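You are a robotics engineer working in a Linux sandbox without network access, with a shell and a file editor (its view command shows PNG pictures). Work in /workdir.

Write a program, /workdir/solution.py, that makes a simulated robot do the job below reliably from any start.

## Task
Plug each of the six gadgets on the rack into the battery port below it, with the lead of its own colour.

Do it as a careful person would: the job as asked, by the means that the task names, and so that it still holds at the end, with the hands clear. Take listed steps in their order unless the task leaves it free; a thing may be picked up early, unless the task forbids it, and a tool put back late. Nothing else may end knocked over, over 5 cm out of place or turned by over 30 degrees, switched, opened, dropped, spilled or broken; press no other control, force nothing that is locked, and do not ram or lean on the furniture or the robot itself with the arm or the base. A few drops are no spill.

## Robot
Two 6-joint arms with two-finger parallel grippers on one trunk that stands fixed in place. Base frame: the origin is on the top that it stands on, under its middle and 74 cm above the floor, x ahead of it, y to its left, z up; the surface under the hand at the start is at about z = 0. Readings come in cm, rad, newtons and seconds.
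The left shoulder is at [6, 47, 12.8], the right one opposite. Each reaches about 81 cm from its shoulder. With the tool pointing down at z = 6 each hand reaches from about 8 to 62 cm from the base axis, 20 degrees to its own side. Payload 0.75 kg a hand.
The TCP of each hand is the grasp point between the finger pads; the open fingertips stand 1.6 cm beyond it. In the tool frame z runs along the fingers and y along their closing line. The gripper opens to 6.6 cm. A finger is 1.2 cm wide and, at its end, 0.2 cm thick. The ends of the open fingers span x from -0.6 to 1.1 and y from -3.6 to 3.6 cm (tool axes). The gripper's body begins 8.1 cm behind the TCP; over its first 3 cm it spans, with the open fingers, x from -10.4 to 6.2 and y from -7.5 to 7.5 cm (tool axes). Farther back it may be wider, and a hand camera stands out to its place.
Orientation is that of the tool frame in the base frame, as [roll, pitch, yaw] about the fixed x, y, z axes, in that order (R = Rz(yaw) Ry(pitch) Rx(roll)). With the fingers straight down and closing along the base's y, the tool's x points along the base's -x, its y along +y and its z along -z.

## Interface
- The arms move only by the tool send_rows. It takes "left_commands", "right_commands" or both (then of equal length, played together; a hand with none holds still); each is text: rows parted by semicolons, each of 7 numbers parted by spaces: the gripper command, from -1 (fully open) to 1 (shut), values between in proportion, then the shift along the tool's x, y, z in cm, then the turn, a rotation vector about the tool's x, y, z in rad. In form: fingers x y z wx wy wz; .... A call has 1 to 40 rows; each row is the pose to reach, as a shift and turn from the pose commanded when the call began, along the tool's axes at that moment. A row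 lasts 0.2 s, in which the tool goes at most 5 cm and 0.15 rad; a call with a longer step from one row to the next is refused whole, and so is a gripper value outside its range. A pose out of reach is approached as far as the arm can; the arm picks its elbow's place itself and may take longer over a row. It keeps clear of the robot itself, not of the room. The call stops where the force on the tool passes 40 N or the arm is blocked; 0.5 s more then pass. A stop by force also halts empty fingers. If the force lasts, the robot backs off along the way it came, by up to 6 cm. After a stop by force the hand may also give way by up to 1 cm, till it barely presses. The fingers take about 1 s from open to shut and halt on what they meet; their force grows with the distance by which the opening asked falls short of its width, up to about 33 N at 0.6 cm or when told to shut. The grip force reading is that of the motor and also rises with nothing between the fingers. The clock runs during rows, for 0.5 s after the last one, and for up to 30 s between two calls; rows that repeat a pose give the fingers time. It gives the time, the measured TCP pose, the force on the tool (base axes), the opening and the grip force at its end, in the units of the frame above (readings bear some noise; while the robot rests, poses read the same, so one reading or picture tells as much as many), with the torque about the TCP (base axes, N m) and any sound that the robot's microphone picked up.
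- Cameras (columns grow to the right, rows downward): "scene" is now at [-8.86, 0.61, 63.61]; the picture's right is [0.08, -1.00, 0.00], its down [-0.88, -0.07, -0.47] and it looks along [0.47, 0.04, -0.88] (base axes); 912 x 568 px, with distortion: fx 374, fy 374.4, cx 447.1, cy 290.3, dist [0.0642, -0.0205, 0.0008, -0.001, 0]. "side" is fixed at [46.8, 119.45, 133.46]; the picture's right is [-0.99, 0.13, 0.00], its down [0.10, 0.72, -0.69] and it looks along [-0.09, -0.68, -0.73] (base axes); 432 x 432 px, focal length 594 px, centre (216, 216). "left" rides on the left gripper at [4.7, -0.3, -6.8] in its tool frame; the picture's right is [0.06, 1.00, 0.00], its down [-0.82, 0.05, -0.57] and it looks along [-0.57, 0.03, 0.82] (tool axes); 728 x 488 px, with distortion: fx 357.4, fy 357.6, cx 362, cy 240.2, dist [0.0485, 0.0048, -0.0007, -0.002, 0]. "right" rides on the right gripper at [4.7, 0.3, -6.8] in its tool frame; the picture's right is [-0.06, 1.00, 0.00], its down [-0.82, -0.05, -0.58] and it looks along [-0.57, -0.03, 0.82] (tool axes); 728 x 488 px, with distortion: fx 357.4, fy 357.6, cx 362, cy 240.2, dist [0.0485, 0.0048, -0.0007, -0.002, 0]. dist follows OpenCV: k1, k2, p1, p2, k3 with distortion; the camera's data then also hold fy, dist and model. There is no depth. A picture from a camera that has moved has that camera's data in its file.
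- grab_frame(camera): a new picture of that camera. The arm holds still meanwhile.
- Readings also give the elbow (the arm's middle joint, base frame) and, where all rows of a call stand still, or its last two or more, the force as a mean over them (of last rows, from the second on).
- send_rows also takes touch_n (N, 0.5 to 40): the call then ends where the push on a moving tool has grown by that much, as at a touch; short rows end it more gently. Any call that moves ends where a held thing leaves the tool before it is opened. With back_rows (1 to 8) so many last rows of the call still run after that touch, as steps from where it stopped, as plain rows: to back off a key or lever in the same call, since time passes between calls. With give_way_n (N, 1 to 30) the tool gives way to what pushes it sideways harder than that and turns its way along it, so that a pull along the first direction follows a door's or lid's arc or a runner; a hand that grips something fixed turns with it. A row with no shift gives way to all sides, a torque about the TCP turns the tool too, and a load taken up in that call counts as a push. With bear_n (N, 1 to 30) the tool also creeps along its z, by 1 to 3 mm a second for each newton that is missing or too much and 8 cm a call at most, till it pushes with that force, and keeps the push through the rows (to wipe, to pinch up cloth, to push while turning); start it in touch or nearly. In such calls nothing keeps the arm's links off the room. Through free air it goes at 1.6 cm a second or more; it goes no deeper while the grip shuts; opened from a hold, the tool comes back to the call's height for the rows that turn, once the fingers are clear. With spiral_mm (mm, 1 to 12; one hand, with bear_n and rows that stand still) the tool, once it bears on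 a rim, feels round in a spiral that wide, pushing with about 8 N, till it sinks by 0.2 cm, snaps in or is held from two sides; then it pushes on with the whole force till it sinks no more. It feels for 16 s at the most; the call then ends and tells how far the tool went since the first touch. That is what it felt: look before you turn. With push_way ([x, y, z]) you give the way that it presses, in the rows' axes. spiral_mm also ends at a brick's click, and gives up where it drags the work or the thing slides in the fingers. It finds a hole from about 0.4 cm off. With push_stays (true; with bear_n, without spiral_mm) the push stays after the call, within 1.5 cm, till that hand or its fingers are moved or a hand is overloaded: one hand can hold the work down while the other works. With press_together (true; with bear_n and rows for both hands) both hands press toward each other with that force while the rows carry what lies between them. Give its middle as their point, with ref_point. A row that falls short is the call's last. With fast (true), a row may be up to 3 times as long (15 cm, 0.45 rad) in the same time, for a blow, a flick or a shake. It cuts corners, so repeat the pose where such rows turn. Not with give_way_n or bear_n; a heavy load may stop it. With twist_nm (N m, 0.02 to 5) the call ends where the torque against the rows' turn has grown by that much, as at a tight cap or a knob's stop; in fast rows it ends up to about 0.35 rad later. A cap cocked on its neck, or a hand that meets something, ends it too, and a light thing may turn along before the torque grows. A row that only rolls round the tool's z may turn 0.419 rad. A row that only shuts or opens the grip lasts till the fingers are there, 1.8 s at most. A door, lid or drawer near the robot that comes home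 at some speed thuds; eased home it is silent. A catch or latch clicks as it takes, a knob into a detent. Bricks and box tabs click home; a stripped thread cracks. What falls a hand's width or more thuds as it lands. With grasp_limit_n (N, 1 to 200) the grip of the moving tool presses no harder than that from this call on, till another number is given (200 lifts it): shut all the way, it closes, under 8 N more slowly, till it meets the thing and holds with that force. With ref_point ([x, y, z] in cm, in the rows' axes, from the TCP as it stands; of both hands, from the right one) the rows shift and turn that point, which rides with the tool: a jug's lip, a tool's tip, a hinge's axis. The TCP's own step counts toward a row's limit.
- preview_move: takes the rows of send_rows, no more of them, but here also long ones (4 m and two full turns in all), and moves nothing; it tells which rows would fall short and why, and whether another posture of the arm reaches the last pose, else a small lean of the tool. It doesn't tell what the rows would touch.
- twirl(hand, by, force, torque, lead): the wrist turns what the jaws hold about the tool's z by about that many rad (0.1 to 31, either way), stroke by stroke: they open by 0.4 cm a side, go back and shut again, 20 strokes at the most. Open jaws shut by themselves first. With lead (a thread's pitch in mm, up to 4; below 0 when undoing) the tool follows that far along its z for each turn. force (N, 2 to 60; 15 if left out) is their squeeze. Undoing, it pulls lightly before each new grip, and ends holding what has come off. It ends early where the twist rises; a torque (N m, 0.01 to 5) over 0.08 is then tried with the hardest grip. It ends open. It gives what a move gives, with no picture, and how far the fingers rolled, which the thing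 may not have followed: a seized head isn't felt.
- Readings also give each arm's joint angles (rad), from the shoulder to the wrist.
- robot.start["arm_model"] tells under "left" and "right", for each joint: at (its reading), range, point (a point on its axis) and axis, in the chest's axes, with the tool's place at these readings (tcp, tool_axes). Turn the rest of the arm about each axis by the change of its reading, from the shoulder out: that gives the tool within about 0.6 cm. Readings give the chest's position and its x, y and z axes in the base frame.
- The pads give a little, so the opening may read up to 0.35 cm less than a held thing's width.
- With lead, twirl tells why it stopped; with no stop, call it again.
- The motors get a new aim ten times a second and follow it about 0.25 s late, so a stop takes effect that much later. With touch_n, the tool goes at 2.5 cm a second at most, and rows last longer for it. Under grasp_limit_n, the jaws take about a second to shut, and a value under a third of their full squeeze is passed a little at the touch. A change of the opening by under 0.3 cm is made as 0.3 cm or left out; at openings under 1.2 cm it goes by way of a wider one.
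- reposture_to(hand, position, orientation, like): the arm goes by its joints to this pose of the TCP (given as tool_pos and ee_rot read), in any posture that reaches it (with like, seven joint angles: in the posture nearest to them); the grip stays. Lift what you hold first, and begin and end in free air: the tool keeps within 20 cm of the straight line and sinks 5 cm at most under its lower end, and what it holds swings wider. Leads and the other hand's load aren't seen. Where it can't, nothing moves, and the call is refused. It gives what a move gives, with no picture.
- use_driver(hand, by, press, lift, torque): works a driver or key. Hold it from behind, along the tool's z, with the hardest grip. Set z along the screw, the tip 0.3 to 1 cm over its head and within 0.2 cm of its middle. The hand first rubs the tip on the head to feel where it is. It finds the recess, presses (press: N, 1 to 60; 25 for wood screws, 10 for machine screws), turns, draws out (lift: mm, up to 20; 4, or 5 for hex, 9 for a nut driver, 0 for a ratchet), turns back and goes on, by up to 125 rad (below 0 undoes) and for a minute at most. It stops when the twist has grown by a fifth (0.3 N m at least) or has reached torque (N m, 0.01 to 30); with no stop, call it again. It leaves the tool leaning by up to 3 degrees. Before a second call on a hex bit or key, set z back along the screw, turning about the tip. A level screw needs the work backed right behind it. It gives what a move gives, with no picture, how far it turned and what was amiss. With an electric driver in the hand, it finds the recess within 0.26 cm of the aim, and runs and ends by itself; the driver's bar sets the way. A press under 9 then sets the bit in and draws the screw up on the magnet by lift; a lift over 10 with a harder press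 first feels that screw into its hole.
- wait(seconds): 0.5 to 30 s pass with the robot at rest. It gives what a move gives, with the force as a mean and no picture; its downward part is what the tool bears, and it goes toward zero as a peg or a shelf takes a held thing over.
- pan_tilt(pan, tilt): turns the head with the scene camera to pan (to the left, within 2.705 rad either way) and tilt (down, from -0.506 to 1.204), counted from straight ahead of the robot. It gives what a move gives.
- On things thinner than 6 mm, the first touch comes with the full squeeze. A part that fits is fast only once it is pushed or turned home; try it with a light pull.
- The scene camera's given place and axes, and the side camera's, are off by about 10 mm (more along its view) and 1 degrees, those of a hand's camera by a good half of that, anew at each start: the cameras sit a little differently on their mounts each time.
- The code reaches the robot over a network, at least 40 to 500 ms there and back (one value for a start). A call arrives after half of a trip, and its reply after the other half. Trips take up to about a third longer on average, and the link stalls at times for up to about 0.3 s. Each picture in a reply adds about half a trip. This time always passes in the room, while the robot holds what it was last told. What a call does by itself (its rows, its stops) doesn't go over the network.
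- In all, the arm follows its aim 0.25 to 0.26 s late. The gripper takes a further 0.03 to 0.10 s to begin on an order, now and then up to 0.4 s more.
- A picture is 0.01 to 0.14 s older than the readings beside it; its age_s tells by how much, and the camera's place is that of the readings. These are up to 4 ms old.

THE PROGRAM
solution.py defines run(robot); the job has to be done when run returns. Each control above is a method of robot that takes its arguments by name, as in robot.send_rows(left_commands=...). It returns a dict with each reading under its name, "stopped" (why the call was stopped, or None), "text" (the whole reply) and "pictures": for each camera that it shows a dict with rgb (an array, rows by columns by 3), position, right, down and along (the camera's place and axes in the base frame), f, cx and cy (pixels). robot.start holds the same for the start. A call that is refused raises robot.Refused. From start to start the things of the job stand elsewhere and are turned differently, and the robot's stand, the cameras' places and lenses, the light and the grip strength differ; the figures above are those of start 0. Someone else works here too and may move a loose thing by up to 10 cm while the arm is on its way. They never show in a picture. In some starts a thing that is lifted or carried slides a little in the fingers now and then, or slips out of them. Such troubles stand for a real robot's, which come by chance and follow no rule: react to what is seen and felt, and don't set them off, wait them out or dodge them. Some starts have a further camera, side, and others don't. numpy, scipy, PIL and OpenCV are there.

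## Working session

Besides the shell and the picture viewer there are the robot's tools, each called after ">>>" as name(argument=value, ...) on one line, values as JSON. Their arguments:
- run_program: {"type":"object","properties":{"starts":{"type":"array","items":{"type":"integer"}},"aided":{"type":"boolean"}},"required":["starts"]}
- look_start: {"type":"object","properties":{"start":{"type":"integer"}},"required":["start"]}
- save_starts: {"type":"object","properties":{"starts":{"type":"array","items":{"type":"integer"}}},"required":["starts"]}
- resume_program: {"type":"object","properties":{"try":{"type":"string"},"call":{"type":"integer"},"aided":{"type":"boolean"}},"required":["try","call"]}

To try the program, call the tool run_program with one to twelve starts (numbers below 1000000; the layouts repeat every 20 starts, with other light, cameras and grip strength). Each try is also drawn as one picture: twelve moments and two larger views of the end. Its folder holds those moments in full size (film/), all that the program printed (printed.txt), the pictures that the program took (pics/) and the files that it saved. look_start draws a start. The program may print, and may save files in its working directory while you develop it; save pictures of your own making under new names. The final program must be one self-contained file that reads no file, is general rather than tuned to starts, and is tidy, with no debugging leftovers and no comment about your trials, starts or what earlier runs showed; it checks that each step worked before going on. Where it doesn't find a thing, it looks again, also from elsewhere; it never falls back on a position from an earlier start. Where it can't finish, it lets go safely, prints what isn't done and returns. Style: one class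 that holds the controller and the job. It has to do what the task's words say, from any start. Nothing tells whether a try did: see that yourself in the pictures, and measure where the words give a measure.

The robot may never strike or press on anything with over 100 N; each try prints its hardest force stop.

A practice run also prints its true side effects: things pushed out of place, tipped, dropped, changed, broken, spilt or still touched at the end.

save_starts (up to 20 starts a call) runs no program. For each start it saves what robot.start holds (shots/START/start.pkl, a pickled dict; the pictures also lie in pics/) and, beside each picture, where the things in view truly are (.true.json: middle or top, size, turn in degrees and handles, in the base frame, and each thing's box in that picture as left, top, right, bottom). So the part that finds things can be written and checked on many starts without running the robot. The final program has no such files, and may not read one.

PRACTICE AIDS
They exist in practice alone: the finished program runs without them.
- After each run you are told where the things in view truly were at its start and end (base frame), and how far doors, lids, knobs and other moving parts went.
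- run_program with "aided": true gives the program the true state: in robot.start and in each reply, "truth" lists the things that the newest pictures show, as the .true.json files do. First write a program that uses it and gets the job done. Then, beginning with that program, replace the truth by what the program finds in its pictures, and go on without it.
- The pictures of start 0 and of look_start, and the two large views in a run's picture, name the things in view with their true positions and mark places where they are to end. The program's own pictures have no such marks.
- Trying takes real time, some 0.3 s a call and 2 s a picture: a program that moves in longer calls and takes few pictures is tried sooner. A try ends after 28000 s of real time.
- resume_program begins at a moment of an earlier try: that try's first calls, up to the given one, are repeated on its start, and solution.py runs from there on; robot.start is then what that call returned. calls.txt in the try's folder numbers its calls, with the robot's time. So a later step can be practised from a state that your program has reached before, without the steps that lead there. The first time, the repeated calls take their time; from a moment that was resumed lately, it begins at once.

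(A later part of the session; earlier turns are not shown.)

View /workdir/pics/h.png

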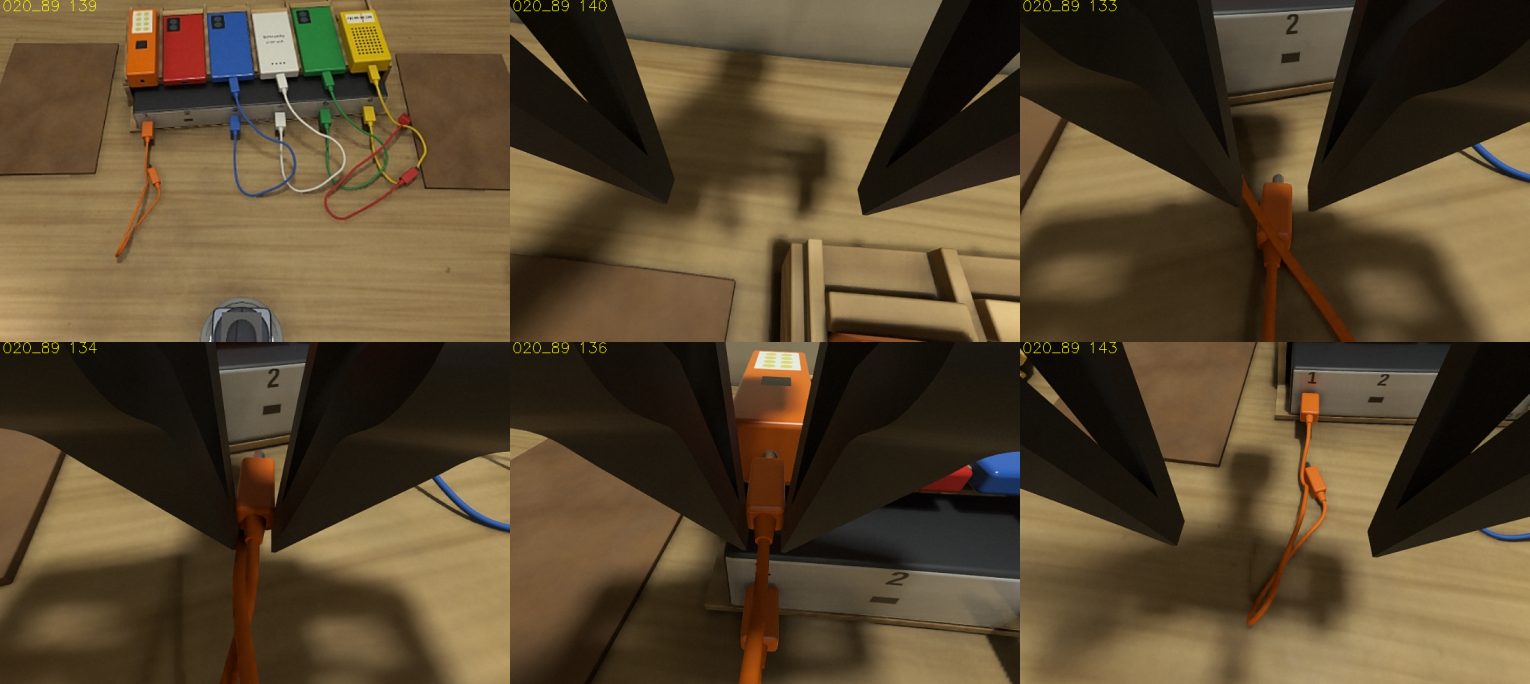

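```bash
cd /workdir && wc -l src/* dev/*.py && cat src/c_job.py
```

```text
   150 src/a_geo.py
   178 src/b_rack.py
   144 src/b_see.py
   637 src/c_job.py
    69 src/consts.py
    15 dev/an1.py
    28 dev/avg.py
    46 dev/ba0.py
    30 dev/ba1.py
    10 dev/build.py
    24 dev/cal1.py
    27 dev/cal2.py
    16 dev/calls.py
    32 dev/col.py
     6 dev/ed.py
    26 dev/fake.py
     5 dev/full.py
    10 dev/heldpics.py
    22 dev/heldset.py
    47 dev/hooks.py
    28 dev/hov.py
    19 dev/id1.py
    10 dev/id2.py
    25 dev/id3.py
    25 dev/inject.py
    21 dev/kin.py
    14 dev/lib.py
    14 dev/mont.py
    75 dev/p1_geo.py
     9 dev/pics.py
    26 dev/pl1.py
    16 dev/plot.py
   112 dev/rack0.py
    12 dev/rackmove.py
    20 dev/resume.py
    19 dev/rl.py
    15 dev/seat.py
    12 dev/showlog.py
    10 dev/slide.py
    12 dev/snaps.py
    21 dev/steps.py
    43 dev/t1.py
    16 dev/t2.py
    38 dev/t3.py
    10 dev/t4.py
    15 dev/t5.py
    46 dev/tips.py
    42 dev/tips2.py
    13 dev/tries.py
    17 dev/win.py
    38 dev/xbase.py
    13 dev/zoom.py
  2328 total


class LeadPlugger:
    """Moves the two arms and does the job. Poses are in the rack frame, where nothing else is said."""

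    def __init__(self, robot):
        self.robot = robot
        self.arms = [self.make_arm(name, side) for name, side in (('left', 1), ('right', -1))]
        self.rack = self.head = None
        self.plugged = set()
        self.expected = {}
        self.troubles = RuntimeError, robot.Refused
        self.note(robot.start)
        for arm in self.arms:
            arm.aim = arm.read

    def make_arm(self, name, side):
        start = self.robot.start
        chain = make_chain(start['arm_model'][name], np.array(start['chest position'], float))
        return SimpleNamespace(name=name, side=side, chain=chain, q=chain.at, offsets=np.zeros(6), rack=np.eye(4),
                               mount=None, wood=WOOD, opening=FULL_OPENING, held=None, on_rack=False,
                               bracing=False, aim_known=False)

    def other(self, arm):
        return self.arms[arm.side > 0]

    # -------------------------------------------------------------------------------------------------- moving

    def note(self, reply):
        """Takes over the readings of a reply, and follows by ear whether a held plug sits in its port."""
        self.reply = reply
        for arm in self.arms:
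            turn = Rotation.from_euler('xyz', reply[f'{arm.name}_ee_rot']).as_rotvec()
            arm.read = pose(reply[f'{arm.name}_tool_pos'], turn)
            rough = np.array(reply[f'{arm.name}_joint angles'], float)[arm.chain.joints]
            exact = inverse(arm.chain, arm.read, rough)
            arm.q = rough if exact is None else exact
            arm.width = reply[f'{arm.name}_width']
            if arm.held and arm.held.at_port:
                for sound in re.findall('snap|pop', reply.get('heard') or ''):
                    (self.plugged.add if sound == 'snap' else self.plugged.discard)(arm.held.end)

    @staticmethod
    def tool(arm, q=None):
        """Where the tool truly is at the joint readings q."""
        return inv(arm.rack) @ forward(arm.chain, (arm.q if q is None else q) + arm.offsets)

    @staticmethod
    def joints(arm, goal, near=None):
        """Joint readings at which the tool truly has the pose; None where it is out of reach."""
        chain, goal = arm.chain, arm.rack @ goal
        shoulder, elbow, wrist = chain.points[[1, 2, 4]]
        out = carry(goal @ inv(chain.tool), wrist) - shoulder
        if norm(out) > norm(elbow - shoulder) + norm(wrist - elbow) - 1.5:
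            return None
        if near is None:
            swing = np.arctan2(out[1], out[0]) - np.arctan2(*(wrist - shoulder)[1::-1])
            near = chain.at.copy()
            near[0] += swing * chain.axes[0, 2]
            near[5] += (heading(goal @ inv(chain.tool)) - swing) * chain.axes[5, 2]
            near[5] = (near[5] + np.pi) % (2 * np.pi) - np.pi
        q = inverse(chain, goal, near + arm.offsets)
        if q is None:
            return None
        q = q - arm.offsets
        return q if np.all((q > chain.limits[:, 0] + 0.06) & (q < chain.limits[:, 1] - 0.06)) else None

    def route(self, arm, goals, speed):
        """Times and joint readings along straight lines through the goals.

        The wrist turns the way round that it can. Where a pose is out of reach, the fingers lean away from the
        shoulder by as much as it takes.
        """
        here = before = self.tool(arm)
        shoulder = carry(inv(arm.rack), arm.chain.points[1])
        times, path, lean = [0], [arm.q], 0
        for goal in goals:
            way = gap(here, goal)
            if abs(path[-1][5] + way[5] * arm.chain.axes[5, 2]) > np.pi:
                way[3:] *= 1 - 2 * np.pi / norm(way[3:])
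            steps = int(max(norm(way[:3]) / 2, norm(way[3:]) / 0.1)) + 1
            for part in np.outer(np.arange(1, steps + 1) / steps, way):
                wanted = moved(here, part[:3], part[3:])
                axis = np.cross(wanted[:3, 3] - shoulder, (0, 0, 1))
                for lean in np.arange(max(0, lean - 0.15), 0.01 + max(0, wanted[2, 3] - 4) / 20, 0.05):
                    leaning = moved(wanted, turn=axis / norm(axis) * lean)
                    q = self.joints(arm, leaning, path[-1])
                    if q is not None:
                        break
                else:
                    raise RuntimeError(f'the {arm.name} hand cannot reach {wanted[:3, 3].round(1)}')
                step = gap(before, leaning)
                times.append(times[-1] + max(norm(step[:3]) / speed, norm(step[3:]) / 0.55, 1e-3))
                path.append(q)
                before = leaning
            here = goal
        return np.array(times), np.array(path)

    def move(self, arm, *goals, speed=16, calm=False, **options):
        """Moves the tool through the goals. A calm move is smoothed over the swing of a hanging lead."""
        times, path = self.route(arm, goals, speed)
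        clock = np.linspace(0, times[-1], int(times[-1] / ROW_TIME) + 2)
        path = np.transpose([np.interp(clock, times, joint) for joint in path.T])
        for rows in (5, 6) if calm else (2,):
            path = np.transpose([np.convolve(np.pad(joint, rows - 1, 'edge'), np.ones(rows) / rows, 'valid')
                                 for joint in path.T])
        lead = self.aimed(arm) - arm.q - softness(arm.chain, arm.q)[0]
        kept, aims = np.clip(lead, -0.025, 0.025) * (times[-1] < 0.7), []
        for last, q in zip(path, path[1:]):
            sag, band = softness(arm.chain, q)
            lead = np.clip(lead + (q - last) * band / 0.001, np.minimum(kept, -band), np.maximum(kept, band))
            aims.append(forward(arm.chain, q + sag + lead))
        for first in range(0, len(aims), 36):
            halt = self.send(arm, aims[first:first + 36], **options)
            if halt:
                raise RuntimeError(halt)
        if norm(gap(self.tool(arm), self.tool(arm, path[-1]))[:3]) > 3:
            arm.aim_known = False
            raise RuntimeError(f'the {arm.name} hand has not arrived')

    @staticmethod
    def aimed(arm):
        """The joint angles at which the motors aim."""
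        q = inverse(arm.chain, arm.aim, arm.q)
        return arm.q if q is None else q

    def press(self, arm, goal, force=(0, 0, 0)):
        """Aims the soft joints so far past the goal that the fingertips, held back there, push with the force.

        A wiggle frees the joints from their friction. What would bend them too far to last is added as a short shove.
        """
        q = self.joints(arm, goal, arm.q)
        if q is None:
            raise RuntimeError(f'the {arm.name} hand cannot reach the rack')
        sag, band = softness(arm.chain, q)
        jacobian = forward(arm.chain, q, True)[1]
        force, lever = arm.rack[:3, :3] @ force, (arm.rack @ goal)[:3, :3] @ PINCH
        bend = jacobian.T @ np.r_[force, np.cross(lever, force)] / 100 / STIFFNESS
        shove = bend * (1 - BEND_LIMIT / max(BEND_LIMIT, np.abs(bend).max()))
        start, end = self.aimed(arm), q + sag + bend - shove
        path = list(np.linspace(start, end, int(np.abs(end - start).max() / 0.015) + 3)[1:])
        if force.any():
            path += [end + (band + 0.004) * part for part in (1, -1, 1, -0.8, 0.5, 0)]
        if shove.any():
            path += [end + shove + (band + 0.004) * part for part in (0, 1, -1, 0.5, 0)] + [end]
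        self.send(arm, [forward(arm.chain, q) for q in path], fast=bool(shove.any()))

    def send(self, arm, aims, **options):
        """Sends poses, given as the robot reads them, as rows. Gives the reason if they were cut short."""
        rows = [arm.aim]
        for aim in aims:
            last, way = rows[-1], gap(rows[-1], aim)
            steps = int(max(norm(way[:3]) / 4.8, norm(way[3:]) / 0.135) / (3 if options.get('fast') else 1)) + 1
            rows += [moved(last, way[:3] * k / steps, way[3:] * k / steps) for k in range(1, steps + 1)]
        grip = 1 - 2 * arm.opening / FULL_OPENING
        text = ';'.join(' '.join(f'{value:.5f}' for value in (grip, *twist(inv(arm.aim) @ row))) for row in rows[1:])
        self.note(self.robot.send_rows(**{f'{arm.name}_commands': text}, **options))
        short = re.search(r'as far as the arm can: row (\d+).*', self.reply['text'])
        arm.aim = rows[int(short[1]) if short else -1]
        arm.aim_known &= not short
        if self.reply['stopped']:
            for each in self.arms:
                each.aim, each.aim_known, each.bracing = each.read, False, False
        return self.reply['stopped'] or short and f'the {arm.name} hand went only {short[0]}'

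    def resync(self, arm, aim=None):
        """After a stop the robot's aim is not known; in free air, this sets it anew, by default to where the tool is."""
        if not arm.aim_known:
            aim = arm.read if aim is None else aim
            angles = Rotation.from_matrix(aim[:3, :3]).as_euler('xyz')
            like = np.array(self.reply[f'{arm.name}_joint angles'], float)
            like[arm.chain.joints] = inverse(arm.chain, aim, arm.q)
            self.note(self.robot.reposture_to(hand=arm.name, position=aim[:3, 3].tolist(), orientation=angles.tolist(),
                                              like=like.tolist()))
            arm.aim, arm.aim_known = aim, True

    def set_fingers(self, arm, opening):
        arm.opening = opening
        self.send(arm, [arm.aim] * 2)

    def park(self, *arms):
        """Takes hands up and out to their own sides, clear of the table's middle and of the head's view."""
        for arm in arms:
            here = self.tool(arm)
            goal = inv(arm.rack) @ hand_pose((30, 48 * arm.side, 24))
            if norm(gap(here, goal)[:3]) > 4:
                try:
                    self.move(arm, moved(here, (0, 0, max(0, 18 - here[2, 3]))), goal, speed=20)
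                except RuntimeError:
                    arm.aim_known = False
            self.resync(arm, arm.rack @ goal)

    # ------------------------------------------------------------------------------------------------- looking

    def grab(self, camera):
        return make_view(self.robot.grab_frame(camera=camera)['pictures'][camera])

    def find_rack(self):
        """Places the rack and the head's camera in the base frame, by the rack's marks."""
        def placed(x):
            return rough @ pose((x[0], x[1], 0), (0, 0, x[2]))

        def camera(x):
            return view.given @ pose(x[3:6], x[6:])

        for pan, tilt in ((0, 1.0), (0.1, 0.95), (-0.1, 1.05)):
            self.robot.pan_tilt(pan=pan, tilt=tilt)
            self.note(self.robot.wait(seconds=1.5))
            view = self.grab('scene')
            rough = spot_rack(view)
            view.pose = inv(rough) @ view.given
            view.wood = table_colour(view)
            points, pixels = sight_rack(view, (1.5, 0.6, 0.3), (1, 1, 1.5, 0.02, 0.02, 0.02), 0.7)
            if len(points) >= 4:
                break
        else:
            raise RuntimeError('the rack does not show in the head camera')
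        x = solve(lambda x: (project(view, points, inv(placed(x)) @ camera(x)) - pixels) / 0.4, np.zeros(9),
                  (9, 9, 1, 0.7, 0.7, 2, 0.012, 0.012, 0.012))
        self.rack = placed(x)
        view.pose = inv(self.rack) @ camera(x)
        self.head = SimpleNamespace(view=view, shift=np.eye(4))

    def overview(self):
        """A picture from the head. If the rack has moved, its frame goes along."""
        view, first = self.grab('scene'), self.head.view
        step = inv(self.head.shift) @ rack_shift(first, view, self.head.shift)
        self.head.shift, self.rack = self.head.shift @ step, self.rack @ step
        for arm in self.arms:
            arm.rack = arm.rack @ step
        view.pose, view.wood = inv(self.head.shift) @ first.pose, first.wood
        return view

    def look(self, arm):
        """A picture from a hand."""
        view = self.grab(arm.name)
        if arm.mount is None:
            arm.mount = arm.given_mount = inv(arm.read) @ view.given
        view.q = arm.q
        view.pose, view.wood = self.tool(arm) @ arm.mount, arm.wood
        return view

    def survey(self, arm):
        """Looks at the rack from several places, to learn where it stands and how the arm's readings err."""
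        arm.rack, arm.errors, arm.sightings, arm.fingertips = self.rack, np.zeros(15), [], None
        arm.opening = FULL_OPENING
        middle, views = carry(inv(self.rack), (self.rack[0, 3], 0, 0))[1] * arm.side, []
        stations = ((-12, max(9, middle + 14), 13, -0.2, 0.5, 0), (-8, 21, 8, -0.45, 0.25, -0.15),
                    (-5, 13, 13, 0.15, 0.2, 0.2), (-5, (13 + middle) / 2, 6, 0.3, 0.2, 0),
                    (-4, middle - 2, 11, -0.1, 0.35, -0.25), (-4, middle + 1, 5, 0, 0.2, 0),
                    (-9, 9, 11, -0.5, 0.45, 0.1), (-4, 16, 5, 0, 0.2, 0))
        for x, y, z, yaw, tilt, roll in stations:
            goal = moved(hand_pose((x, y * arm.side, z), yaw * arm.side, tilt), turn=(roll * arm.side, 0, 0))
            if self.joints(arm, goal) is None:
                continue
            self.move(arm, goal)
            views.append(self.look(arm))
            points, pixels = sight_rack(views[-1], (2, 1, 0.4) if arm.sightings else (5, 2, 1, 0.4))
            if len(points) >= (3 if arm.sightings else 5):
                arm.sightings.append((views[-1], points, pixels))
                self.calibrate(arm)
        if len(arm.sightings) < 4:
            raise RuntimeError(f'the rack does not show in the {arm.name} camera')
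        arm.wood = np.median([table_colour(view) for view, _, _ in arm.sightings], 0)
        for _ in range(2):
            arm.fingertips = spot_fingertips(views, arm.mount)
            self.calibrate(arm)

    def take_bearings(self):
        """Finds the rack with all three cameras, anew if that fails or the rack is moved meanwhile."""
< truncated lines 325-409 >
...(0, 0, 3)), goal)
        self.resync(arm)
        view = self.look(arm)
        fits = [(None, 0.55), fit_outline(view, colour, kind, pose(port_of(colour, kind) - (1.7, 0, 0)), STUCK_SPREAD)]
        for found in spot_plugs(view, colour, (*guess[:2, 3], rest_height(guess)), (12, 12), 5):
            plug, share = fit_plug(view, colour, kind, found.pose, LYING_SPREAD)
            if kind != 'wide' or share > fit_outline(view, colour, GADGET_PLUGS[colour], found.pose, LYING_SPREAD)[1]:
                fits.append((plug, share))
        return max(fits, key=lambda fit: fit[1])[0]

    def pick(self, arm, colour, kind, plug):
        """Takes hold of a plug after a second look from close by, and again if the grip proves too shallow."""
        opening = arm.opening = BODIES[kind][1] + 1.1
        self.move(arm, *(self.grasp_pose(plug) @ pose((0, 0, -back)) for back in (9, 2)), speed=8)
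        plug, share = fit_plug(self.look(arm), colour, kind, plug, LYING_SPREAD)
        if share < 0.55:
            raise RuntimeError('it has moved')
        grasp, at_port = self.grasp_pose(plug), norm(plug[:3, 3] - port_of(colour, kind) + (1.7, 0, 0)) < 1
        for _ in range(2):
            self.move(arm, moved(grasp, (0, 0, 0.5)), speed=2.5, touch_n=22)
            if arm.held:
                self.set_fingers(arm, opening)
            self.move(arm, grasp, speed=2, touch_n=22)
            self.set_fingers(arm, 0)
            seen = inv(self.tool(arm)) @ plug
            arm.held = SimpleNamespace(end=(colour, kind), colour=colour, kind=kind, at_port=at_port, source=grasp,
                                       pose=pose(seen[:3, 3] * (1, 0, 1), (0, np.arctan2(-seen[2, 0], seen[0, 0]), 0)))
            if abs(arm.width + PAD_GIVE - BODIES[kind][1] - 0.03) > 0.15:
                raise RuntimeError(f'the fingers shut to {arm.width} cm on it')
            if at_port:
                return
            self.move(arm, self.tool(arm) @ pose((0, 0, -3)), speed=6)
            self.check_held(arm, self.look(arm))
            lack = arm.held.pose[2, 3] + GRIP_DEPTH - PINCH[2]
            if lack < 0.35:
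                return
            grasp = moved(grasp, (0, 0, -min(lack, 0.5) * 0.7))

    def check_held(self, arm, view):
        """Measures how the plug sits in the fingers; tells whether it shows there. It must not have slid far."""
        def fit(pitch, spread, spans):
            seen, share = fit_outline(view, *held.end, tool @ held.pose @ pose(rotvec=(0, pitch, 0)), spread, spans, True)
            return inv(tool) @ seen, share

        held, tool = arm.held, self.tool(arm)
        kept = fit(0, HELD_SPREAD, (0.25, 0.12))
        slid = max(fit(0, HELD_SPREAD, (0.6, 0.3, 0.12)),
                   *(fit(pitch, SLID_SPREAD, (0.3, 0.12, 0.12)) for pitch in (0, -0.35, -0.7)), key=lambda one: one[1])
        turned = abs(twist(inv(held.pose) @ slid[0])[4]) > 0.25
        seen, share = slid if slid[1] > kept[1] + (0.05 if turned else 0.13) else kept
        if share > 0.6:
            held.pose = seen
        back, _, down = held.pose[:3, 3] - PINCH
        if arm.width < 0.8 or back > 0.6 or down > 0.4 or not -0.03 < np.arcsin(held.pose[2, 0]) < 0.55:
            raise RuntimeError('it has slid in the fingers')
        return share > 0.6

    def let_go(self, arm):
        """Frees the fingers from what they hold or bear on, and takes them up and away."""
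        if arm.held:
            self.set_fingers(arm, 2.8)
        if arm.on_rack:
            self.press(arm, self.tool(arm))
        arm.held, arm.on_rack, arm.bracing, here = None, False, False, self.tool(arm)
        if here[2, 3] < 14:
            self.move(arm, here @ pose((-0.3, 0, -2)), here @ pose((-0.3, 0, here[2, 3] - 16)), speed=10)

    # ------------------------------------------------------------------------------------------------ carrying

    def holding(self, arm, xyz):
        """Tool pose that puts the held plug level at a point, facing the rack."""
        return pose(xyz) @ inv(arm.held.pose)

    def lift_lead(self, arm):
        """Lifts the whole lead by the held plug, and takes it back to before the rack."""
        x, y, _ = carry(self.tool(arm), arm.held.pose[:3, 3])
        self.move(arm, self.tool(arm) @ pose((0, 0, -7)), self.holding(arm, (x - 5, y, CARRY_HEIGHT)),
                  self.holding(arm, (min(x - 5, -5), y, CARRY_HEIGHT)), speed=12, calm=True)

    def lay_lead(self, arm, xyz):
        """Takes the held plug to a point so that its hanging lead comes to lie behind it in a U."""
        x, y, z = xyz
        self.move(arm, self.holding(arm, (x, y - 2.5, CARRY_HEIGHT)), speed=12, calm=True)
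        points = (x, y - 2.5, 31), (x - 6, y - 2.5, 23), (x - 7, y + 1.5, 10), (x - 5, y + 1.5, z + 1.5), xyz
        self.move(arm, *(self.holding(arm, point) for point in points), speed=9, calm=True)

    def meeting_place(self, colour):
        """The place before the rack, nearest to a gadget's ports, at which both hands reach a plug."""
        spots = [np.array([-6, y, 0.9]) for y in np.arange(-25, 25)
                 if all(self.reaches(arm, (-6, y - 2 * arm.side, 1)) for arm in self.arms)]
        if not spots:
            raise RuntimeError('no place before the rack is in reach of both hands')
        return min(spots, key=lambda spot: abs(spot[1] - BATTERY_PORTS[colour][1]))

    def hand_over(self, arm):
        """Lays the held lead down for the other hand."""
        spot = self.meeting_place(arm.held.colour)
        self.lift_lead(arm)
        self.lay_lead(arm, spot)
        self.expected[arm.held.end] = pose(spot)
        self.let_go(arm)
        self.park(arm)

    # ------------------------------------------------------------------------------------------------ plugging

    def tip(self, arm):
        """Where the tip of the held plug is."""
        return carry(self.tool(arm) @ arm.held.pose, (BODIES[arm.held.kind][0] / 2 + TIP_LENGTHS[arm.held.kind], 0, 0))

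    def tip_at(self, arm, xyz):
        """Tool pose that puts the tip of the held plug at a point."""
        return self.holding(arm, np.subtract(xyz, (BODIES[arm.held.kind][0] / 2 + TIP_LENGTHS[arm.held.kind], 0, 0)))

    def hold_rack(self, arm, port):
        """Bears down on the battery, beside the leads and clear of the hand at the port, against that hand's push."""
        if not arm.on_rack or carry(self.tool(arm), PINCH)[0] < 1:
            free = [BATTERY_PORTS[colour][1] for colour in HUES if (colour, GADGET_PLUGS[colour]) not in self.plugged]
            free += list(np.convolve(PORT_Y, (0.5, 0.5), 'valid') - arm.side)
            spot = np.array([2, min(free, key=lambda y: abs(y - port[1] - 17 * arm.side)), LEDGE_HEIGHT - 0.2])
            x, y, _ = spot - carry(inv(arm.rack), arm.chain.points[1])
            poses = [hand_pose(spot + (0, 0, tilt / 2), np.arctan2(y, x), tilt) @ pose(-PINCH)
                     for tilt in np.arange(0.3 if abs(spot[1] - port[1]) > 13 else 0.6, 1, 0.15)]
            goal = next((one for one in poses if self.joints(arm, moved(one, (0, 0, 4))) is not None), poses[-1])
            self.let_go(arm)
            self.resync(arm)
            arm.opening, arm.on_rack = 0.3, True
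            self.move(arm, goal @ pose((0, 0, -14)), moved(goal, (0, 0, 1.5)))
            self.move(arm, goal, speed=2.5)
        arm.bracing = True
        for force in (HOLD_DOWN, HOLD_BACK):
            self.press(arm, self.tool(arm), force)

    def insert(self, arm):
        """Plugs in the held plug, which stands before its port. Where it misses the mouth, it is tried close by."""
        held, helper = arm.held, self.other(arm)
        held.at_port = True
        self.expected[held.end] = pose(port_of(*held.end) - (4, 0, 0))
        for count, (y, z) in enumerate(SEARCH):
            self.overview()
            view = self.look(arm)
            if not self.check_held(arm, view) and count:
                raise RuntimeError('it has turned in the fingers')
            port = port_of(*held.end)
            if self.tip(arm)[0] < port[0] - 0.5:
                port = sight_port(view, port) + (0, y, z - AIM_BELOW[held.kind])
                self.set_on(arm, port)
            gave_way = self.push_home(arm, port)
            if held.end in self.plugged:
                return
            if helper.bracing:
                self.press(helper, self.tool(helper), HOLD_DOWN)
                helper.bracing = False
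            self.move(arm, self.tip_at(arm, port - (2.6, 0, 0)), speed=2.5, touch_n=22)
            if gave_way:
                raise RuntimeError('it or the rack gives way')
            self.resync(arm)
        raise RuntimeError('it does not go in')

    def set_on(self, arm, port):
        """Sets the tip of the held plug on the port, anew if the soft arm arrives off its middle."""
        trim = np.zeros(2)
        self.move(arm, self.tip_at(arm, port - (1.1, 0, 0)), speed=3)
        for tolerance in (0.09, 0.11, 0.13, 0.16):
            for depth in (-0.6, -0.25, 0.05):
                self.move(arm, self.tip_at(arm, port + (depth, *trim)), speed=3)
                off = (self.tip(arm) - port)[1:]
                trim -= off * 0.35
            if np.abs(off).max() < tolerance:
                break

    def push_home(self, arm, port):
        """Pushes the held plug harder and harder, till it snaps in or proves to be off the mouth.

        Tells whether the hand went on farther than the plug can go.
        """
        length, helper = TIP_LENGTHS[arm.held.kind], self.other(arm)
        off, depths = self.tip(arm) - port, []
        for force, rock in PUSHES:
            if force > np.interp(abs(port[1]), *UNHELD_PUSH) and not helper.bracing:
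                self.hold_rack(helper, port)
            if arm.held.end not in self.plugged:
                goal = pose(port, (0, -rock, 0)) @ self.tip_at(arm, (max(off[0], 0) + 0.25, *off[1:] / 2))
                self.press(arm, goal, (force, 0, 0))
            off = self.tip(arm) - port
            depths.append(off[0])
            missed = force >= 15 and off[0] < min(0.2 + length / 6, depths[0] + 0.07)
            if arm.held.end in self.plugged or missed or off[0] > length + 0.5:
                break
        self.press(arm, self.tool(arm))
        return off[0] > length + 0.5

    def connect(self, colour, kind):
        """Plugs in one end of a lead."""
        arm = self.fetch(colour, kind)
        if arm and kind == 'wide' and not self.serves(arm, colour):
            self.hand_over(arm)
            arm = self.fetch(colour, kind)
        if arm is None:
            raise RuntimeError('it is not to be seen')
        if kind == 'wide' and not arm.held.at_port:
            self.lift_lead(arm)
            self.lay_lead(arm, BATTERY_PORTS[colour] - (4.5, 0, 0))
            self.expected[colour, GADGET_PLUGS[colour]] = pose(BATTERY_PORTS[colour] + LOOSE_END)
        elif not arm.held.at_port:
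            self.move(arm, moved(self.tool(arm), (0, 0, 5)), self.holding(arm, GADGET_PORTS[colour] - (9, 0, -1)),
                      self.holding(arm, GADGET_PORTS[colour] - (4.8, 0, 0)), speed=8)
        self.insert(arm)
        self.let_go(self.other(arm))
        self.park(self.other(arm))
        self.let_go(arm)

    def put_down(self, arm):
        """Lays the held plug back where it was, or before the rack; one that stood on its edge is laid flat."""
        held, (x, y, z) = arm.held, self.tip(arm)
        if held.at_port and x > port_of(*held.end)[0] - 0.5:
            return
        if not held.at_port and norm(gap(self.tool(arm), held.source)[:3]) < 8:
            if arm.width + PAD_GIVE < BODIES[held.kind][1] - 0.12:
                self.roll_over(arm)
            else:
                self.move(arm, moved(held.source, (0, 0, 0.3)), speed=5)
        elif held.kind != 'wide':
            spot = BATTERY_PORTS[held.colour] + LOOSE_END + (0, 0, 0.5)
            self.move(arm, self.tip_at(arm, (min(x, -6), y, z)), self.holding(arm, spot), speed=8)
        elif z > 12:
            self.lay_lead(arm, np.array([-6, np.clip(y, -18, 18), 0.9]))
        elif x < 0:
            self.move(arm, self.holding(arm, (-6, y, z)), self.holding(arm, (-6, y, 1.2)), speed=6)

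    def roll_over(self, arm):
        """Turns the held plug about its length, just over the table, so far that it falls flat when let go."""
        plug, grasp = self.tool(arm) @ arm.held.pose, inv(arm.held.pose)
        ways = [moved(plug, (0, 0, 0.7)) @ pose(rotvec=(roll, 0, 0)) @ grasp for roll in (-0.85, 0.85)]
        goal = min(ways, key=lambda way: (self.joints(arm, way) is None, way[0, 3] - way[1, 3] / 2))
        self.move(arm, moved(self.tool(arm), (0, 0, 1)), goal, speed=3)

    def recover(self):
        """After a step has failed, puts down what a hand holds and takes both hands up."""
        for arm in sorted(self.arms, key=lambda arm: not arm.on_rack):
            if arm.held and arm.width > 0.8 and arm.held.end not in self.plugged:
                with suppress(*self.troubles):
                    self.put_down(arm)
            for _ in range(2):
                with suppress(*self.troubles):
                    self.let_go(arm)

    def plan(self):
        """The ends in their order.

        A plugged lead sags to the right, so the work goes from right to left. A lead that has to change hands to the
        right of its own ports does so first, while the table is free there.
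        """
        view, left = self.overview(), self.arms[0]
        early = [(colour, 'wide') for colour in HUES if self.meeting_place(colour)[1] < BATTERY_PORTS[colour][1] - 2
                 and not self.reaches(left, *(guess[:3, 3] for guess in self.candidates(view, colour)[:1]))]
        return early + [(colour, kind) for colour in reversed(HUES) for kind in ('wide', GADGET_PLUGS[colour])]

    def work_on(self, colour, kind):
        """Tries a few times to plug in one end, if it is its turn."""
        for _ in range(3):
            if (colour, kind) in self.plugged or kind != 'wide' and (colour, 'wide') not in self.plugged:
                return
            try:
                self.connect(colour, kind)
            except self.troubles as trouble:
                print(f'{colour} {kind} plug: {trouble}')
                self.recover()

    def run(self):
        try:
            self.take_bearings()
            ends = self.plan()
            for _ in range(2):
                for end in ends:
                    self.work_on(*end)
                self.park(*self.arms)
                view = self.overview()
                self.plugged = {end for end in self.plugged if shows_plugged(view, *end)}
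        except self.troubles as trouble:
            print(f'Cannot go on: {trouble}')
        missing = [f'{colour} {kind} plug' for colour in HUES for kind in ('wide', GADGET_PLUGS[colour])
                   if (colour, kind) not in self.plugged]
        print('Not plugged in: ' + ', '.join(missing) if missing else 'All six gadgets are plugged in.')
```

```bash
cd /workdir && sed -n 255,345p src/c_job.py; cat src/consts.py
```

```text
                continue
            self.move(arm, goal)
            views.append(self.look(arm))
            points, pixels = sight_rack(views[-1], (2, 1, 0.4) if arm.sightings else (5, 2, 1, 0.4))
            if len(points) >= (3 if arm.sightings else 5):
                arm.sightings.append((views[-1], points, pixels))
                self.calibrate(arm)
        if len(arm.sightings) < 4:
            raise RuntimeError(f'the rack does not show in the {arm.name} camera')
        arm.wood = np.median([table_colour(view) for view, _, _ in arm.sightings], 0)
        for _ in range(2):
            arm.fingertips = spot_fingertips(views, arm.mount)
            self.calibrate(arm)

    def take_bearings(self):
        """Finds the rack with all three cameras, anew if that fails or the rack is moved meanwhile."""
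        for _ in range(3):
            try:
                self.park(*self.arms)
                self.find_rack()
                for arm in self.arms:
                    self.survey(arm)
                    self.park(arm)
                self.overview()
                if np.allclose(self.head.shift, np.eye(4)):
                    return
            except self.troubles as trouble:
                print(f'Finding the rack: {trouble}')
        raise RuntimeError('the rack is not found')

    def calibrate(self, arm):
        """Fits the rack's pose, the joints' offsets and the camera's mount to what the hand has seen."""
        def misfit(x):
            arm.rack = moved(self.rack, x[:3], (0, 0, x[3]))
            arm.offsets = np.r_[0, x[4:9]]
            arm.mount = moved(arm.given_mount, x[9:12], x[12:])
            errors = [(project(view, points, self.tool(arm, view.q) @ arm.mount) - pixels) / 1.5
                      for view, points, pixels in arm.sightings]
            if arm.fingertips is not None:
                tips = FINGERTIP * [(1, -1, 1), (1, 1, 1)]
                errors.append((project(arm.sightings[0][0], tips, arm.mount) - arm.fingertips) / 1.5)
            return np.vstack(errors)

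        arm.errors = solve(misfit, arm.errors, (3, 3, 0.4, 0.1, 0.015, 0.015, 0.05, 0.05, 0.05) + (0.7,) * 3 + (0.01,) * 3)
        return misfit(arm.errors)

    # ------------------------------------------------------------------------------------------------- picking

    @staticmethod
    def candidates(view, colour):
        """Poses at which the head's picture may show a loose plug; of equally likely ones, the farthest first."""
        found = spot_plugs(view, colour, (-2, 0, 1), (32, 62), 4)
        found.sort(key=lambda one: -one.score - 0.03 * one.pose[0, 3])
        return [one.pose for one in found]

    @staticmethod
    def grasp_pose(plug):
        """Tool pose at which the fingertips straddle a lying plug; beside the rack, the hand leans away from it."""
        x, y, z = carry(plug, (-0.2, 0, 0))
        lean = np.interp(abs(y) - RACK_HALF_WIDTH, (-1, 0, 3, 4, 6.5, 8), (0, 0.22, 0.22, 0.15, 0.15, 0)) * (x > -2)
        hand = hand_pose((x, y, z - GRIP_DEPTH + lean / 3), heading(plug), PICK_TILT)
        return moved(hand, turn=(-lean * np.sign(y), 0, 0)) @ pose(-PINCH)

    def reaches(self, arm, *points):
        """Whether the hand can hold a level plug at all of these points."""
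        return all(norm((carry(arm.rack, point) - arm.chain.points[0])[:2]) > 15
                   and self.joints(arm, self.grasp_pose(pose(point))) is not None for point in points)

    def serves(self, arm, colour):
        """Whether the hand can work at a gadget's ports and before them, and leaves room for the other on the rack."""
        port, beyond = BATTERY_PORTS[colour], np.array([0, -arm.side, 0])
        return port @ beyond < 6 and self.reaches(arm, port + beyond, GADGET_PORTS[colour] + beyond,
                                                  port + LOOSE_END + 3 * beyond)

    def fetch(self, colour, kind):
        """Finds a plug and takes it up. Gives the arm that holds it, or None if it is not to be seen."""
        def guesses():
            if (colour, kind) in self.expected:
                self.overview()
                yield self.expected.pop((colour, kind))
            self.park(*self.arms)
            yield from self.candidates(self.overview(), colour)

        for guess in guesses():
            able = [arm for arm in self.arms if self.reaches(arm, guess[:3, 3])]
            if not able:
                continue
            arm = max(able, key=lambda arm: (self.serves(arm, colour),
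                                             carry(self.rack, BATTERY_PORTS[colour])[1] * arm.side))
            self.park(self.other(arm))
            plug = self.hover(arm, colour, kind, guess)

# Colours as (log red/green, log green/blue), with that of the table top for reference.
HUES = {'orange': (0.68, 0.87), 'red': (1.1, 0.1), 'blue': (-0.47, -0.54),
        'white': (0.02, 0.05), 'green': (-0.8, 0.58), 'yellow': (0.15, 1.25)}
WOOD = np.array([0.19, 0.35])

# The rack: for each gadget its own port and the battery port below it.
RACK_HALF_WIDTH = 23
LEDGE_HEIGHT = 5.8
PORT_Y = (18.3, 11.9, 4.3, -3.0, -10.3, -17.5)
BATTERY_PORTS = {colour: np.array([0.0, y, 3.0]) for colour, y in zip(HUES, PORT_Y)}
GADGET_PORTS = {colour: BATTERY_PORTS[colour] + (3.7, 0, up) for colour, up in zip(HUES, (6, 5, 5, 5.2, 5, 5.8))}
GADGET_PLUGS = dict(zip(HUES, ('round', 'narrow', 'narrow', 'narrow', 'narrow', 'round')))
PORT_SIZES = {'wide': (1.33, 0.555), 'narrow': (0.94, 0.35), 'round': (0.65, 0.65)}
# Strokes of the numerals over the battery ports, in tenths of a millimetre.
NUMERAL_RISE = 1.935
NUMERALS = (
    ((-40, 31), (1, 47), (1, -41), (-38, -41), (27, -41)),
    ((-34, 30), (-25, 42), (-4, 47), (17, 41), (26, 25), (17, 6), (-21, -20), (-35, -41), (30, -41)),
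    ((-33, 32), (-20, 44), (-1, 47), (19, 41), (26, 27), (15, 10), (-8, 4), (17, -3), (28, -20), (19, -37),
     (-2, -42), (-23, -38), (-35, -26)),
    ((14, -41), (14, 47), (5, 47), (-40, -19), (33, -19)),
    ((27, 48), (-27, 48), (-31, 5), (2, 14), (22, 5), (30, -14), (21, -36), (-1, -43), (-22, -39), (-33, -27)),
    ((24, 37), (0, 47), (-22, 38), (-33, 10), (-31, -20), (-20, -38), (0, -43), (20, -35), (26, -15), (19, 5),
     (0, 12), (-30, -2)))
FACE_CELL = 0.03

# Plugs: length, width and height of the body, and length of the metal tip.
BODIES = {'wide': (2.8, 1.7, 1.2), 'narrow': (2.8, 1.4, 1.2), 'round': (2.8, 1.3, 1.2)}
TIP_LENGTHS = {'wide': 0.9, 'narrow': 0.6, 'round': 1.0}
EDGE_RADIUS = 0.15

# An open finger in the tool frame: the middle of its tip, and its outline as the hand camera sees it.
FINGERTIP = np.array([0.47, 3.3, 1.62])
PINCH = FINGERTIP * (1, 0, 1)
FINGER_OUTLINE = FINGERTIP + np.array([(-1.03, 0, -3), (-0.51, 0, 0), (0.51, 0, 0), (1.03, 2, -3)])

FULL_OPENING = 6.6
PAD_GIVE = 0.115
PICK_TILT = 0.2
# How far the fingertips reach below the middle of a plug that they hold.
GRIP_DEPTH = 0.25
ROW_TIME = 0.2
# The soft joints: N m for each rad that a joint is behind its aim; the rad that it sags for each cm by which the tool
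# stands out from it; and the rad that it takes to overcome its friction, bare and for each rad of sag.
STIFFNESS = np.array([60, 280, 280, 60, 120, 7])
SAG = np.array([0, 0.4, 0.27, 0.5, 0.45, 0]) / 1000
FRICTION = np.array([3, 1.5, 1.5, 2.5, 3, 2]) / 1000
LOAD_FRICTION = np.array([0, 0.62, 0.62, 0, 0, 0])
# The most, in rad, by which a lasting push may bend a joint; at a little more the robot drops its aim.
BEND_LIMIT = 0.085
# Height of a held plug at which the rest of its lead hangs clear of everything on the table.
CARRY_HEIGHT = 42
# Where the loose plug of a lead that is laid out comes to lie, counted from its battery port.
LOOSE_END = np.array([-12.7, -3, -2.4])
# The pushes on a plug, in newtons, each with the rad by which its nose is rocked up, as it jams where it sits askew.
PUSHES = ((3, 0), (8, 0), (12, 0), (15, 0), (18, 0), (15, 0.1), (21, 0.02), (15, -0.09), (24, 0.04), (15, 0.18), (28, 0.09))
# For distances from the rack's middle, the push that it takes unheld; and the forces with which a hand holds it.
UNHELD_PUSH = (5, 12, 17), (18.5, 13, 9)
HOLD_DOWN = (0, 0, -24)
HOLD_BACK = (-8, 0, -24)
# How far below a port's middle a plug is aimed, as it rides up under the push, and the places (y, z) tried around that.
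AIM_BELOW = {'wide': 0.04, 'narrow': 0.13, 'round': 0.06}
SEARCH = ((0, 0), (0, -0.17), (0, 0.2), (0.28, 0), (-0.28, 0))
# How far a plug's pose may be from its first guess: on the table, held, slid in the fingers and part way in its port.
LYING_SPREAD = (1, 1, 0.15, 0.02, 0.02, 0.3)
HELD_SPREAD = (0.3, 0.1, 0.1, 0.005, 0.05, 0.01)
SLID_SPREAD = (0.3, 0.1, 0.2, 0.005, 0.3, 0.01)
STUCK_SPREAD = (0.4, 0.2, 0.1, 0.02, 0.05, 0.05)
```

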